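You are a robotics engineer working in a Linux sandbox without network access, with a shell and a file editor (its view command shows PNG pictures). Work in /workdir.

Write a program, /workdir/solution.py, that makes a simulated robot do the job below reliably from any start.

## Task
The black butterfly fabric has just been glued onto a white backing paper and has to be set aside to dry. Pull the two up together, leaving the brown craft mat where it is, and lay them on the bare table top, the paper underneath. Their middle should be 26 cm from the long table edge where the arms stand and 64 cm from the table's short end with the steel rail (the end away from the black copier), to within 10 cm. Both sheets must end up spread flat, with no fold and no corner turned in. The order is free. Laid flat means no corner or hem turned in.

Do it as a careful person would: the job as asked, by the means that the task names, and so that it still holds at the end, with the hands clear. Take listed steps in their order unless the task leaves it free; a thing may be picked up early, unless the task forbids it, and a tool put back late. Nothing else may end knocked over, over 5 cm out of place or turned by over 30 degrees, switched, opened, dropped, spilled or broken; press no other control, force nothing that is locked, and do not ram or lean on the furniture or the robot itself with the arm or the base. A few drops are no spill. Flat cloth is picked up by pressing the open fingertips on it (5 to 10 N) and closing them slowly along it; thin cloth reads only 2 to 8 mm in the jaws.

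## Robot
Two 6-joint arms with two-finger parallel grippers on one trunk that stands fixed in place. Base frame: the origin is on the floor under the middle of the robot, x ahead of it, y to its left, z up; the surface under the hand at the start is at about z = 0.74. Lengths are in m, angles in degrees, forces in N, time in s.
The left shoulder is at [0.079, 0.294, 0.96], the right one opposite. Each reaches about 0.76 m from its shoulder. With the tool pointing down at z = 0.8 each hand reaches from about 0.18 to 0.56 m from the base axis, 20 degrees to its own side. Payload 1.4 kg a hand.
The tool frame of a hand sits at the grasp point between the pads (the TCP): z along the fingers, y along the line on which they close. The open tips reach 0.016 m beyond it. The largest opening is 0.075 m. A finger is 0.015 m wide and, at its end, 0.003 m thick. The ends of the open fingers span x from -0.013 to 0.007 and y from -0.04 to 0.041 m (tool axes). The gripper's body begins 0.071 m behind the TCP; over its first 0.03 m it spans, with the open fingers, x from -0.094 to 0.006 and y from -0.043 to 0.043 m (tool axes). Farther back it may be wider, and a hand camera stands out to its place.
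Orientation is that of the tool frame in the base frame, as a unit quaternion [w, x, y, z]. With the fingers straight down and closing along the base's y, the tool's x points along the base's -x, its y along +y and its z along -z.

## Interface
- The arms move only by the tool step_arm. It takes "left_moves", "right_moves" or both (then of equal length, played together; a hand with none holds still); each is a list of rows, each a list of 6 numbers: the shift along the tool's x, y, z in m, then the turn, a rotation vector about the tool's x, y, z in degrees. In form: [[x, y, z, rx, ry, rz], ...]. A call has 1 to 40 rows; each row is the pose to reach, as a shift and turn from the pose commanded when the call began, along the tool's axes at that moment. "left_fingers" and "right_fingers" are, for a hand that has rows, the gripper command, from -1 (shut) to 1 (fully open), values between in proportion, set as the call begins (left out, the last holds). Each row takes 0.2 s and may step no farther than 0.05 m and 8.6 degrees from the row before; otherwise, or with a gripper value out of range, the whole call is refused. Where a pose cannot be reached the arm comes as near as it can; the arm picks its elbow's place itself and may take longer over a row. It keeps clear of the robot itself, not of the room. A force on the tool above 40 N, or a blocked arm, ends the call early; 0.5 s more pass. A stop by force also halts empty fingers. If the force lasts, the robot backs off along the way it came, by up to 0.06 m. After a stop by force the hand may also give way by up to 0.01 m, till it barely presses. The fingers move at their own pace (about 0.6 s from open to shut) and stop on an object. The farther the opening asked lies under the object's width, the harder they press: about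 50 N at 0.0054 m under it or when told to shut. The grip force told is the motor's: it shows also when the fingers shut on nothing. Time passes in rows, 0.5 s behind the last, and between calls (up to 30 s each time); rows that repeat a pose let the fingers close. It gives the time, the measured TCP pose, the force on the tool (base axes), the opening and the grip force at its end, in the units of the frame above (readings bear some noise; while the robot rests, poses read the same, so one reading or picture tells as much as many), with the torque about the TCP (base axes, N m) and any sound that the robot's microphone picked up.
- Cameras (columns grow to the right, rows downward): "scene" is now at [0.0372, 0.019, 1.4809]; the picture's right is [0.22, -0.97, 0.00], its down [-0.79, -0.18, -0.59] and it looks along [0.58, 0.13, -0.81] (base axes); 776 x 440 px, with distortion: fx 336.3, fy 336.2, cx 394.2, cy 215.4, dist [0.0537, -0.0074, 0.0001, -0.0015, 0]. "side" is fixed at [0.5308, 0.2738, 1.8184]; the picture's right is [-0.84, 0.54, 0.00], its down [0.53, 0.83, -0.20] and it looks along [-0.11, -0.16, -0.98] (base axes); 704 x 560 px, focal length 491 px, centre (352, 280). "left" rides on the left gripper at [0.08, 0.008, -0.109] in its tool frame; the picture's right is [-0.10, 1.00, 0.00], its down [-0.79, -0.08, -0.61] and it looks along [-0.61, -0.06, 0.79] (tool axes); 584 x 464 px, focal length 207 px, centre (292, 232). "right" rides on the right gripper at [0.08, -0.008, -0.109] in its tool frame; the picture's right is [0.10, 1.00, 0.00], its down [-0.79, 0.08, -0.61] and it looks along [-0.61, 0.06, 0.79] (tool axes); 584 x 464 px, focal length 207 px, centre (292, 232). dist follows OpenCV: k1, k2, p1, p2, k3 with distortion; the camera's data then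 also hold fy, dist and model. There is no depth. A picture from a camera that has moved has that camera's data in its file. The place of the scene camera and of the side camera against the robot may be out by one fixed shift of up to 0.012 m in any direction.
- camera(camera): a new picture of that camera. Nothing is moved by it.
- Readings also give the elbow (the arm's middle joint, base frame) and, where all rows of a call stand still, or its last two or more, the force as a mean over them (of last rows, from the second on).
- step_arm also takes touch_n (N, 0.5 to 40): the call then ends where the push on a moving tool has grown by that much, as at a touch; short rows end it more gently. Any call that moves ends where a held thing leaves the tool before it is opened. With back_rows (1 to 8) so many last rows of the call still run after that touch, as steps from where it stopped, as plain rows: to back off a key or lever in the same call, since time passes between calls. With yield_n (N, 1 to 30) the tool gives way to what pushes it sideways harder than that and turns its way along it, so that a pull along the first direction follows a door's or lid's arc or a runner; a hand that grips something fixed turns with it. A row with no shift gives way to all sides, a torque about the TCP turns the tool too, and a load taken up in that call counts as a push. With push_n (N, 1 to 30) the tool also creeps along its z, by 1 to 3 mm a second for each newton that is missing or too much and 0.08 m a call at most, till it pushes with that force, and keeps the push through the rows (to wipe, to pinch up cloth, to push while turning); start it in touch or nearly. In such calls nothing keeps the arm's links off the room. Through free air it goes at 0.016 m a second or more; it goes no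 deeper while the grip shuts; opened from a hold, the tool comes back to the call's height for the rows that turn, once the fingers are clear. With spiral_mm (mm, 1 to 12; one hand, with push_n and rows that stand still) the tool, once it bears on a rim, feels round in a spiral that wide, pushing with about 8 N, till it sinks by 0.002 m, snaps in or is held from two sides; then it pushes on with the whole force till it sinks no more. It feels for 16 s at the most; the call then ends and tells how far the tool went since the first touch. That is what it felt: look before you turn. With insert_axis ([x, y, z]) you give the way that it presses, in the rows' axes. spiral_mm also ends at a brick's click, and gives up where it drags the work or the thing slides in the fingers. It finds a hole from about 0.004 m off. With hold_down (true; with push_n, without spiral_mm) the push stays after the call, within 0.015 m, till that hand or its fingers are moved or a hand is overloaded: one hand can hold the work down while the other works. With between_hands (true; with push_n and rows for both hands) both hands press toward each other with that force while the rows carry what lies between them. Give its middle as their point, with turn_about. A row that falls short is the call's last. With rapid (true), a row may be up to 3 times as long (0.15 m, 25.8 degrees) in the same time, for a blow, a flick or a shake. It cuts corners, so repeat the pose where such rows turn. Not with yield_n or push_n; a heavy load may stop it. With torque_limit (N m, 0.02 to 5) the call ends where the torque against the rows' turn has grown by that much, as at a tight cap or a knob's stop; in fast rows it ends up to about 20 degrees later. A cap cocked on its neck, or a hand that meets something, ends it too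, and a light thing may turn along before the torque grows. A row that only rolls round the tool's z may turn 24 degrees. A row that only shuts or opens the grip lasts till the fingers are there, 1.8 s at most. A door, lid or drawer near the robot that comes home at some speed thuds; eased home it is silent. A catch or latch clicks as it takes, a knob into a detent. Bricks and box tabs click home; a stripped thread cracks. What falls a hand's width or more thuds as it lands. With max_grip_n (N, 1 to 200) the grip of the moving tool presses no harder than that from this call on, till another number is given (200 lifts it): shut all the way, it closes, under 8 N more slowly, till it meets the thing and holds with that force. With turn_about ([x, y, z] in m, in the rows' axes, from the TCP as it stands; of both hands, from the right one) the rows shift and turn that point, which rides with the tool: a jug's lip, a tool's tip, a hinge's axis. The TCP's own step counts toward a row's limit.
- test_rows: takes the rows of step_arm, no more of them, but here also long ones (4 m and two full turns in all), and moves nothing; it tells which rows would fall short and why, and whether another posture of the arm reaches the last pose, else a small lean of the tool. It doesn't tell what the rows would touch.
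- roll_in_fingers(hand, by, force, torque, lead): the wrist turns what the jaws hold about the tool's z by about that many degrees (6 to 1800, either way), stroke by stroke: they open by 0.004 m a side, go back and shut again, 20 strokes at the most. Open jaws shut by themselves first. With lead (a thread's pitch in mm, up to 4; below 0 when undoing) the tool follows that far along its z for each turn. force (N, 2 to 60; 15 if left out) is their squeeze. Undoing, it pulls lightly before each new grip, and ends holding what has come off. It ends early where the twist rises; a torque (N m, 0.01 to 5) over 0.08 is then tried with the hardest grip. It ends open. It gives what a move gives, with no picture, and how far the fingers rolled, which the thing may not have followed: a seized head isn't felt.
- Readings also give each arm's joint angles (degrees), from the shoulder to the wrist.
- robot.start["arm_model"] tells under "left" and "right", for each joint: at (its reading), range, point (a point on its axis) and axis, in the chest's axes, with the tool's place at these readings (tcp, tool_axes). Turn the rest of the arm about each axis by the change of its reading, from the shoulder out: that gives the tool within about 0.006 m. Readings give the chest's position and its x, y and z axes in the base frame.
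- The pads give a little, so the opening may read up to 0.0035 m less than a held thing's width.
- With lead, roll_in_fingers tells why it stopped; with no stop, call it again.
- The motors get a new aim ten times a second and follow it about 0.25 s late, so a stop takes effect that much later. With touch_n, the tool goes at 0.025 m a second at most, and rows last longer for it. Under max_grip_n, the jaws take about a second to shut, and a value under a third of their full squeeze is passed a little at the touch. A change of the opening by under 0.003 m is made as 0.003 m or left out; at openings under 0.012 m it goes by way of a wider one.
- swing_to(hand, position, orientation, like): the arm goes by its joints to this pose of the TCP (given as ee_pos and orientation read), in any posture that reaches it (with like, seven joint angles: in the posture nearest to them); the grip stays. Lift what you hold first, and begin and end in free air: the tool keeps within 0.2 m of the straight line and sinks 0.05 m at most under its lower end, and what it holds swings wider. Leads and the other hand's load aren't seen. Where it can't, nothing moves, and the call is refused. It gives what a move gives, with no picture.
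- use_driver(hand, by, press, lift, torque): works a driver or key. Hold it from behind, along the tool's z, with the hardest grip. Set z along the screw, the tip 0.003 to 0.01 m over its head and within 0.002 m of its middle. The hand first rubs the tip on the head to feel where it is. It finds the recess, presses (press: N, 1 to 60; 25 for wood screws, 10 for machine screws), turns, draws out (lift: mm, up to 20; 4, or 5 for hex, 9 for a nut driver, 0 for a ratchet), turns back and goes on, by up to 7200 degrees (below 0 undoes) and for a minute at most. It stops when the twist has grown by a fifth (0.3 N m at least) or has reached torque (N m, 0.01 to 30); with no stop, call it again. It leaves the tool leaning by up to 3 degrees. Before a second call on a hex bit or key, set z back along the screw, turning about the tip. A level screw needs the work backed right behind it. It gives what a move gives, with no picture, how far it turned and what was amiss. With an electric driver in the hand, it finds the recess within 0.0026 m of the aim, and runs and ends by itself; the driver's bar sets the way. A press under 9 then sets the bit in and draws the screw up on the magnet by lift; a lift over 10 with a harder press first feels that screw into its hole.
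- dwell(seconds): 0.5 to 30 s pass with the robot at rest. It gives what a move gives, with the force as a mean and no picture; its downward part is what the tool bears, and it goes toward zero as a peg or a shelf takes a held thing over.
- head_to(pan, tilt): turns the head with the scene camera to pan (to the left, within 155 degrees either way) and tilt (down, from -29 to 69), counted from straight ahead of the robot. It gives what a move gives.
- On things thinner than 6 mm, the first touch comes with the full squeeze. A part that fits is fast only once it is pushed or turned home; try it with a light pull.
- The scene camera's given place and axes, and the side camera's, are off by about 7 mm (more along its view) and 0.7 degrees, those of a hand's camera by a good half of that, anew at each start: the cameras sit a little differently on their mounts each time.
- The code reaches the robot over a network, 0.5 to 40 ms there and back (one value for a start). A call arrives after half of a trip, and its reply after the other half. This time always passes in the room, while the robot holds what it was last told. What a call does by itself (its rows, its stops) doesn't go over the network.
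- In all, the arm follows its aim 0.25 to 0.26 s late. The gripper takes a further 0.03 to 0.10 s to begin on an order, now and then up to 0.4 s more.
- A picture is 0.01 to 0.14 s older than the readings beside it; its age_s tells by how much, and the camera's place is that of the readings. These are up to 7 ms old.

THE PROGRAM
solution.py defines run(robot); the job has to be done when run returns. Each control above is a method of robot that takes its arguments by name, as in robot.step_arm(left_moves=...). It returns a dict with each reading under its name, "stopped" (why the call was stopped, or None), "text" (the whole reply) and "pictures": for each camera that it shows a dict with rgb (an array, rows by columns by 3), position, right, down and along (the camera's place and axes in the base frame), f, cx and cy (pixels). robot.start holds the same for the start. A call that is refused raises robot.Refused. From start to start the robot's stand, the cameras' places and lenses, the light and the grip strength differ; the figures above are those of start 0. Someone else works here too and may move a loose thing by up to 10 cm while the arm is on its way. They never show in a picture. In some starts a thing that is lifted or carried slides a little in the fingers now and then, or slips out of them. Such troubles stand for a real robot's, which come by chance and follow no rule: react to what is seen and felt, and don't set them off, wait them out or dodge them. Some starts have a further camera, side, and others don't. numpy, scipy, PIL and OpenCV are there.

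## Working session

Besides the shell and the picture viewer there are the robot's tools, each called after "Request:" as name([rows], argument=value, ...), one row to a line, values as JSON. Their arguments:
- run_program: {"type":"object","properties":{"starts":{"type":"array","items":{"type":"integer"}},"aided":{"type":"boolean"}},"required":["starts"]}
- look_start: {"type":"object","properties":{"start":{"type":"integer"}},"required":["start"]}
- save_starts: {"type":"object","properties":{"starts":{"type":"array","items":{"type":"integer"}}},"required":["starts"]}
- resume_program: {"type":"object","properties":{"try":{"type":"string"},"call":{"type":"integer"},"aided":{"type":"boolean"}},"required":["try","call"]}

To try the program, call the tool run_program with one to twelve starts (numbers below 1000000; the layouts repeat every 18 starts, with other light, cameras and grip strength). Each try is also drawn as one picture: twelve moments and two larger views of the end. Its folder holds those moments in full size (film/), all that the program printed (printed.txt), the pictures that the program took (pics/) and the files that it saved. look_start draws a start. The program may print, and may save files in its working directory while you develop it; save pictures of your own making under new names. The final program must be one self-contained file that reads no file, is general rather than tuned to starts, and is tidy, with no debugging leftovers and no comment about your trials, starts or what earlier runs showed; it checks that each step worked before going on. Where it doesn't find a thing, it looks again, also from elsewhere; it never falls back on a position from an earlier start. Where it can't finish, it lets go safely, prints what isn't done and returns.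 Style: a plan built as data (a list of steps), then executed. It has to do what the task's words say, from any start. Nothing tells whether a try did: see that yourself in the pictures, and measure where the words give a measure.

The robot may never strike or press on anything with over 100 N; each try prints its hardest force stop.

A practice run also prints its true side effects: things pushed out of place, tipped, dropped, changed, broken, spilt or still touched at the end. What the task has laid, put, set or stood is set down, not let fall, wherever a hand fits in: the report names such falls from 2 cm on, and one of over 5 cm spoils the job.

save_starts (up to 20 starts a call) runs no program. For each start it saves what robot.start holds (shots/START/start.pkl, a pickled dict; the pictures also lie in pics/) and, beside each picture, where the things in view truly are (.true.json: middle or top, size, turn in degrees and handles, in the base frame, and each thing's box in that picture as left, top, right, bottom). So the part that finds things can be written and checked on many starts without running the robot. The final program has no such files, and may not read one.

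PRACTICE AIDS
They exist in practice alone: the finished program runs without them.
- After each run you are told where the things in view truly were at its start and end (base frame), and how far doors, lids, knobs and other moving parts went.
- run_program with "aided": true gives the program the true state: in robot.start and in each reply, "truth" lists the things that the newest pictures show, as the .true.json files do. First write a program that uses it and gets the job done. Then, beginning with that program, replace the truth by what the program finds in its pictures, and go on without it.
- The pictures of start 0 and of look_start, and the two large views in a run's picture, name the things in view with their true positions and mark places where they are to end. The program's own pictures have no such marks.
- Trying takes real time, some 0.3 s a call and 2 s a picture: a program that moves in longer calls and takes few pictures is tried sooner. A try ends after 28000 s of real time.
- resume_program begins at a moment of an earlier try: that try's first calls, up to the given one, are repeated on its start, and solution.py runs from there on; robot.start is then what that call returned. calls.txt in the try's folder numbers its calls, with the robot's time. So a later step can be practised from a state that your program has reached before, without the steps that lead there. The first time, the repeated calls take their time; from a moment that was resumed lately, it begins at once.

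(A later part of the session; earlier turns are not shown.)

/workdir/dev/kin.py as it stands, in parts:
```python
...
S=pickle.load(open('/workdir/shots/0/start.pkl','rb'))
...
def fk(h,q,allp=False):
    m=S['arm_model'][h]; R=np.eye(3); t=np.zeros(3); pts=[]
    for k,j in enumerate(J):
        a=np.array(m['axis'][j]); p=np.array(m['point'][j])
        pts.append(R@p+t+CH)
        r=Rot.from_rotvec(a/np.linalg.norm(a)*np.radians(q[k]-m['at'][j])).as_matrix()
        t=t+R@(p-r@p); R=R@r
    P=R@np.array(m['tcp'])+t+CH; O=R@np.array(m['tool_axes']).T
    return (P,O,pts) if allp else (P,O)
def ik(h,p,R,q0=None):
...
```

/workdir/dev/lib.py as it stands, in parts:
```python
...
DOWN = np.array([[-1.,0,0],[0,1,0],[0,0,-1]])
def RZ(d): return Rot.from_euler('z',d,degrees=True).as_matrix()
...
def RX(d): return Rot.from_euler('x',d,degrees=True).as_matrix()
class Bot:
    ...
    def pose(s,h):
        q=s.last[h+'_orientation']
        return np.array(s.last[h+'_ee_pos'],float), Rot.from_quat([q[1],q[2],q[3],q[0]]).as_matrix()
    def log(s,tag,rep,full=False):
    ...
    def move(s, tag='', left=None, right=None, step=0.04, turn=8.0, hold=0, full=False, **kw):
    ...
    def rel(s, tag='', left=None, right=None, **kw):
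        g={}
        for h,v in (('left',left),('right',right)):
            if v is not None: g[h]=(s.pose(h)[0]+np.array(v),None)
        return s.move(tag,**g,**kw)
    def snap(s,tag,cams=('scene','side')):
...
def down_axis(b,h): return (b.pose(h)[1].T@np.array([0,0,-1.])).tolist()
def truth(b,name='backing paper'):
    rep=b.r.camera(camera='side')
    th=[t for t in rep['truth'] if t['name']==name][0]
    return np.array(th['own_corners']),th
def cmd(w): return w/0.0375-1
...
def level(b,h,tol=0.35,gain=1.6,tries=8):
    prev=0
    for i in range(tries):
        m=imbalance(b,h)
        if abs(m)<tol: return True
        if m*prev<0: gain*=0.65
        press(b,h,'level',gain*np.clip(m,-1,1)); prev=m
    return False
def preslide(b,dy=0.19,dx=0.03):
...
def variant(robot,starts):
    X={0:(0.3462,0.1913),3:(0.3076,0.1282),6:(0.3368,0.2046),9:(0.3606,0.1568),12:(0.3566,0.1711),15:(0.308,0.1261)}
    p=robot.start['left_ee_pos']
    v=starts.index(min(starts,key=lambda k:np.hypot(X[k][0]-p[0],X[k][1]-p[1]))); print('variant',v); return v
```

View /tmp/m.png

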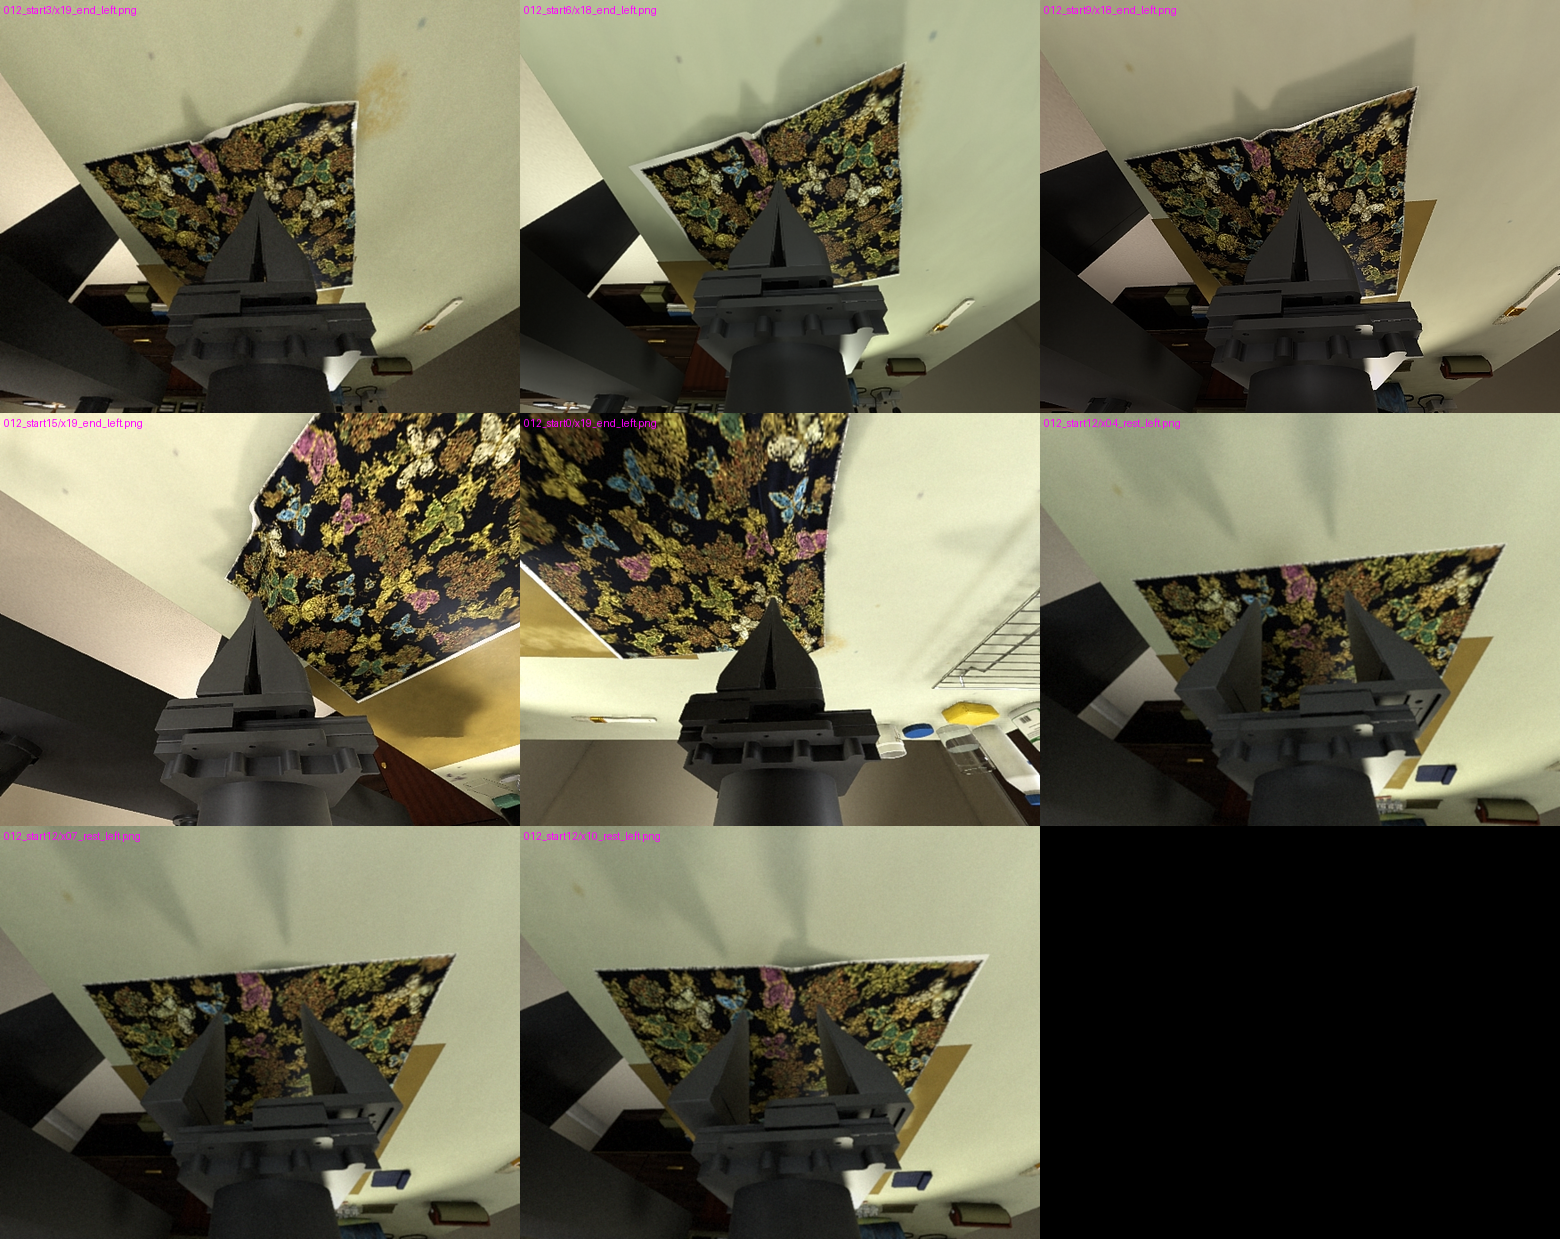

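```bash
cd /workdir/dev; cat > k2.py <<'EOF'
from kin import *
import sys
def scoop(psi,phi,side):
    z=RZ(psi)@np.array([np.cos(np.radians(phi)),0,-np.sin(np.radians(phi))])
    x=RZ(psi)@np.array([0,side,0.]); return np.array([x,np.cross(z,x),z]).T
m=S['arm_model']['left']; print(np.array(m['range'])[J].tolist())
for name,p in (('pick',(0.41,0.11,0.755)),('lift',(0.43,0.2,0.86)),('rel',(0.48,0.40,0.765)),('rel2',(0.44,0.39,0.765)),('pick1',(0.46,0.06,0.755)),('rel1',(0.53,0.35,0.765)),('rel2b',(0.53,0.40,0.765))):
  for phi in (35,45):
    for side in (1,-1):
      out=[]
      for psi in (-90,-80,-70,-60,-50):
        best=None
        for q0 in ([0,60,80,-30,90,0],[0,60,80,40,40,60],[0,60,80,40,140,-60],[20,60,80,60,140,60],[20,60,80,60,40,-60]):
            q,e=ik('left',np.array(p),scoop(psi,phi,side),q0)
            if best is None or e<best[1]: best=(q,e)
            if e<0.05: break
        q,e=best
        out.append(f"{psi}:{q.round().astype(int).tolist() if e<0.05 else 'x%.1f'%e}")
      print(name,phi,side,' '.join(out).replace(', ',','))
EOF
python3 k2.py
```

```text
[[-148.0, 173.0], [-88.0, 118.0], [2.0, 175.0], [-88.0, 88.0], [2.0, 178.0], [-118.0, 118.0]]
pick 35 1 -90:x7.7 -80:x5.0 -70:x2.1 -60:[21,43,149,-61,59,-115] -50:[26,45,151,-69,71,-104]
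pick 35 -1 -90:[8,52,104,13,36,13] -80:[7,48,115,-7,39,29] -70:[8,46,125,-25,44,43] -60:[9,45,133,-40,50,55] -50:[11,44,140,-52,59,65]
pick 45 1 -90:x9.0 -80:x6.0 -70:x2.9 -60:[24,35,145,-39,65,-118] -50:[28,36,147,-46,75,-106]
pick 45 -1 -90:[10,49,103,18,46,15] -80:[10,45,113,3,48,27] -70:[10,42,122,-10,52,40] -60:[11,40,129,-22,58,51] -50:[13,38,135,-32,65,62]
lift 35 1 -90:x8.1 -80:x8.8 -70:x6.0 -60:x3.2 -50:x0.3
lift 35 -1 -90:[-5,44,88,55,35,-9] -80:[-6,36,102,36,35,7] -70:[-7,30,114,18,37,22] -60:[-7,24,125,1,41,37] -50:[-6,20,134,-13,47,50]
lift 45 1 -90:x10.7 -80:x10.0 -70:x7.0 -60:x4.0 -50:x1.0
lift 45 -1 -90:[-2,40,89,53,45,-3] -80:[-3,34,100,39,45,9] -70:[-4,28,110,26,47,22] -60:[-4,23,119,14,51,35] -50:[-3,18,127,3,56,47]
rel 35 1 -90:x3.7 -80:x5.3 -70:x7.1 -60:x9.0 -50:x8.0
rel 35 -1 -90:x2.2 -80:x0.2 -70:[-30,72,57,65,36,-18] -60:[-32,63,76,43,35,-3] -50:[-32,56,92,22,36,13]
rel 45 1 -90:x5.5 -80:x7.6 -70:x9.7 -60:x11.7 -50:x9.5
rel 45 -1 -90:x0.7 -80:[-27,75,45,75,47,-23] -70:[-28,66,64,58,46,-11] -60:[-29,59,78,42,45,1] -50:[-30,53,91,26,46,14]
rel2 35 1 -90:x2.8 -80:x4.7 -70:x6.6 -60:x8.5 -50:x8.3
rel2 35 -1 -90:x0.5 -80:[-30,72,59,75,40,-33] -70:[-32,64,76,57,37,-20] -60:[-33,56,90,38,35,-6] -50:[-34,50,104,18,35,10]
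rel2 45 1 -90:x5.0 -80:x7.1 -70:x9.1 -60:x11.1 -50:x9.5
rel2 45 -1 -90:[-26,71,56,77,51,-35] -80:[-28,64,69,64,48,-25] -70:[-30,58,81,51,46,-13] -60:[-31,52,93,36,45,-1] -50:[-32,47,103,21,46,12]
pick1 35 1 -90:x6.6 -80:x3.9 -70:x1.0 -60:[26,46,134,-50,63,-111] -50:[30,47,135,-55,74,-101]
pick1 35 -1 -90:[13,60,87,15,37,22] -80:[13,55,100,-4,41,37] -70:[14,52,110,-21,47,49] -60:[15,50,118,-34,55,60] -50:[17,49,125,-44,64,70]
pick1 45 1 -90:x8.0 -80:x5.0 -70:x2.0 -60:[28,41,129,-30,68,-114] -50:[32,41,130,-35,77,-103]
pick1 45 -1 -90:[15,58,84,23,47,21] -80:[15,53,96,8,50,34] -70:[16,49,105,-5,55,46] -60:[17,47,113,-16,61,57] -50:[19,45,120,-25,68,67]
rel1 35 1 -90:x6.1 -80:x7.6 -70:x9.3 -60:x8.5 -50:x5.8
rel1 35 -1 -90:x2.7 -80:x0.6 -70:[-23,75,51,58,35,-4] -60:[-23,64,73,33,36,11] -50:[-24,58,89,11,38,27]
rel1 45 1 -90:x7.8 -80:x9.8 -70:x11.8 -60:x10.1 -50:x7.1
rel1 45 -1 -90:x1.7 -80:[-19,86,23,80,46,-13] -70:[-20,70,55,55,45,-1] -60:[-21,62,72,37,46,12] -50:[-21,56,86,21,48,25]
rel2b 35 1 -90:x5.8 -80:x7.0 -70:x8.5 -60:x10.0 -50:x7.4
rel2b 35 -1 -90:x4.3 -80:x2.3 -70:x0.2 -60:[-29,72,57,49,35,2] -50:[-29,63,77,25,36,18]
rel2b 45 1 -90:x7.0 -80:x8.8 -70:x10.8 -60:x11.8 -50:x8.9
rel2b 45 -1 -90:x3.1 -80:x1.4 -70:[-26,81,32,72,45,-8] -60:[-26,69,58,49,45,5] -50:[-27,61,75,32,46,18]
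```

```bash
cd /workdir; cat >> dev/lib.py <<'EOF'
UP=np.array([0,0,1.])
def scoop(psi,phi):
    z=RZ(psi)@np.array([np.cos(np.radians(phi)),0,-np.sin(np.radians(phi))])
    x=RZ(psi)@np.array([0,-1,0.]); return np.array([x,np.cross(z,x),z]).T
def imbalance(b,h):
    R=b.pose(h)[1]; a=np.cross(R[:,1],-UP)
    return float(np.dot(b.last[h+'_ft_torque'],a))/max(0.08,10*b.last[h+'_grip_width']/2)
def press(b,h,tag,turn=0.0,n=3,force=10,**kw):
    R=b.pose(h)[1]; a=R.T@np.cross(R[:,1],-UP)*turn
    kw[h+'_moves']=[[0,0,0,*a.tolist()]]*n
    b.log(f'{tag} turn={turn:.2f}',b.r.step_arm(push_n=force,insert_axis=down_axis(b,h),**kw))
def toe(w): return np.array([-0.003,w/2+0.003,0.016])
def toe_at(b):
    p,R=b.pose('left'); return p+R@toe(b.last['left_grip_width'])
EOF
cat > dev/e12.py <<'EOF'
def run(robot):
    b=Bot(robot)
    v=variant(robot,[3,6,9,12,15,0])
    inside,close,bite,phi,psi=[(0.035,0.012,0.015,35,-80),(0.035,0.012,0.022,35,-80),(0.05,0.012,0.015,35,-80),(0.05,0.012,0.024,35,-80),(0.035,0.015,0.018,32,-90),(0.04,0.010,0.015,35,-72)][v]
    preslide(b,dy=0.185)
    b.snap('slid',('side',))
    C,_=truth(b)
    mid=(C[0]+C[1])/2; e=(C[0]-C[1])/np.linalg.norm(C[0]-C[1]); n=np.array([-e[1],e[0],0])
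    yaw=np.degrees(np.arctan2(e[1],e[0]))
    mid=mid-0.015*e
    RR=RZ(yaw)@RX(25)@RZ(90)@DOWN; P=mid-n*inside
    w=0.03
    RL=scoop(yaw+psi,phi); ahead=RZ(yaw+psi)@[1,0,0]
    def lp(back,h): return mid-ahead*back+UP*h-RL@toe(w)
    b.move('clear',left=(lp(0.12,0.08),RL),left_fingers=cmd(w),right=([0.40,-0.3,0.86],RZ(45)@DOWN),right_fingers=1)
    b.move('above',left=(lp(0.05,0.03),RL),right=([P[0],P[1],0.80],RR))
    b.move('above',left=(lp(0.04,0.015),RL),right=([P[0],P[1],0.768],RR),hold=1)
    b.snap('above',('left','right','scene','side'))
    press(b,'right','push',n=9)
    level(b,'right')
    press(b,'right','hump',0.6*np.clip(imbalance(b,'right'),-1,1),n=3,right_fingers=cmd(0.075-close),hold_down=True)
    b.snap('hump',('left','right','side'))
    press(b,'left','table',n=6,force=2)
    z0=toe_at(b)[2]; print('toe',toe_at(b))
    b.snap('table',('left',))
    C,_=truth(b); pr,Rr=b.pose('right'); e=(C[0]-C[1])/np.linalg.norm(C[0]-C[1]); n=np.array([-e[1],e[0],0])
    mid=pr+Rr@[0.007,0,0.016]; mid=mid+n*np.dot(C[1]-mid,n); mid[2]=z0
    b.move('aim',left=(lp(0.025,0.012),RL),hold=1); print('toe',toe_at(b),mid)
    b.move('aim',left=(lp(0.012,0.002),RL),hold=1); print('toe',toe_at(b),mid)
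    b.snap('aim',('left',))
    b.move('in',left=(lp(-bite,0.002),RL),step=0.008,hold=1); print('toe',toe_at(b),mid)
    b.snap('in',('left','right','side'))
    b.rel('upR',right=[0.004,0.006,0.08],step=0.02)
    b.snap('free',('left','right'))
    b.rel('close',left=[0,0,0.005],hold=3,left_fingers=-1)
    b.snap('closed',('left','right'))
    p,R=b.pose('left')
    b.move('lift',left=(p+[0,0.03,0.10],R),right=([0.35,-0.25,0.9],RZ(45)@DOWN),step=0.025)
    b.snap('lift',('left','side','scene'))
    R2=scoop(-68,35)
    b.move('carry',left=([0.48,0.385,0.83],R2),step=0.025)
    b.snap('carry',('left','side','scene'))
    b.move('lower',left=([0.485,0.41,0.775],R2),step=0.02,hold=1)
    b.snap('lower',('left','side'))
    p,R=b.pose('left')
    b.move('open',left=(p-R[:,1]*0.008,R),hold=2,left_fingers=cmd(0.02))
    b.rel('out',left=-R[:,2]*0.07,step=0.012)
    b.snap('end',('left','side','scene'))
EOF
cat dev/lib.py dev/e12.py > solution.py; python3 -c "import solution"; cd dev; python3 -c "
from kin import *
for p in ((0.42,0.1,0.757),(0.47,0.1,0.757),(0.5,0.12,0.757)):
  for t in (15,25,35): print(p,t,[np.round(a,1) for a in ik('right',np.array(p),RX(t)@RZ(90)@DOWN)])
"
```

```text
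(0.42, 0.1, 0.757) 15 [array([ 48. ,  73.6,  37.7,  57.5,  80. , -41. ]), np.float64(0.0)]
(0.42, 0.1, 0.757) 25 [array([ 45.8,  62.8,  60.5,  38.3,  72.9, -41.4]), np.float64(0.0)]
(0.42, 0.1, 0.757) 35 [array([ 43.4,  56.9,  75. ,  22.4,  65.4, -40.9]), np.float64(0.0)]
(0.47, 0.1, 0.757) 15 [array([ 44.3,  85.6,  13.7,  66.7,  79.4, -44.5]), np.float64(1.5)]
(0.47, 0.1, 0.757) 25 [array([ 42. ,  78.1,  29.7,  54.9,  71.7, -45.1]), np.float64(0.0)]
(0.47, 0.1, 0.757) 35 [array([ 39.7,  66.9,  54.8,  34.2,  63.8, -44.6]), np.float64(0.0)]
(0.5, 0.12, 0.757) 15 [array([ 43.7,  86. ,  13.7,  61.3,  79.3, -44.8]), np.float64(3.8)]
(0.5, 0.12, 0.757) 25 [array([ 41.6,  86.4,  13.7,  58.2,  71.8, -44.8]), np.float64(1.9)]
(0.5, 0.12, 0.757) 35 [array([ 39.4,  87.2,  13.7,  54.6,  63.7, -44.8]), np.float64(0.2)]
```

```bash
cd /workdir; sed -i 's/preslide(b,dy=0.185)/preslide(b,dy=0.18,dx=0.02)/; s/RX(25)@RZ(90)/RX(30)@RZ(90)/' dev/e12.py; cat dev/lib.py dev/e12.py > solution.py; python3 -c "import solution"
```

```text
(no output)
```

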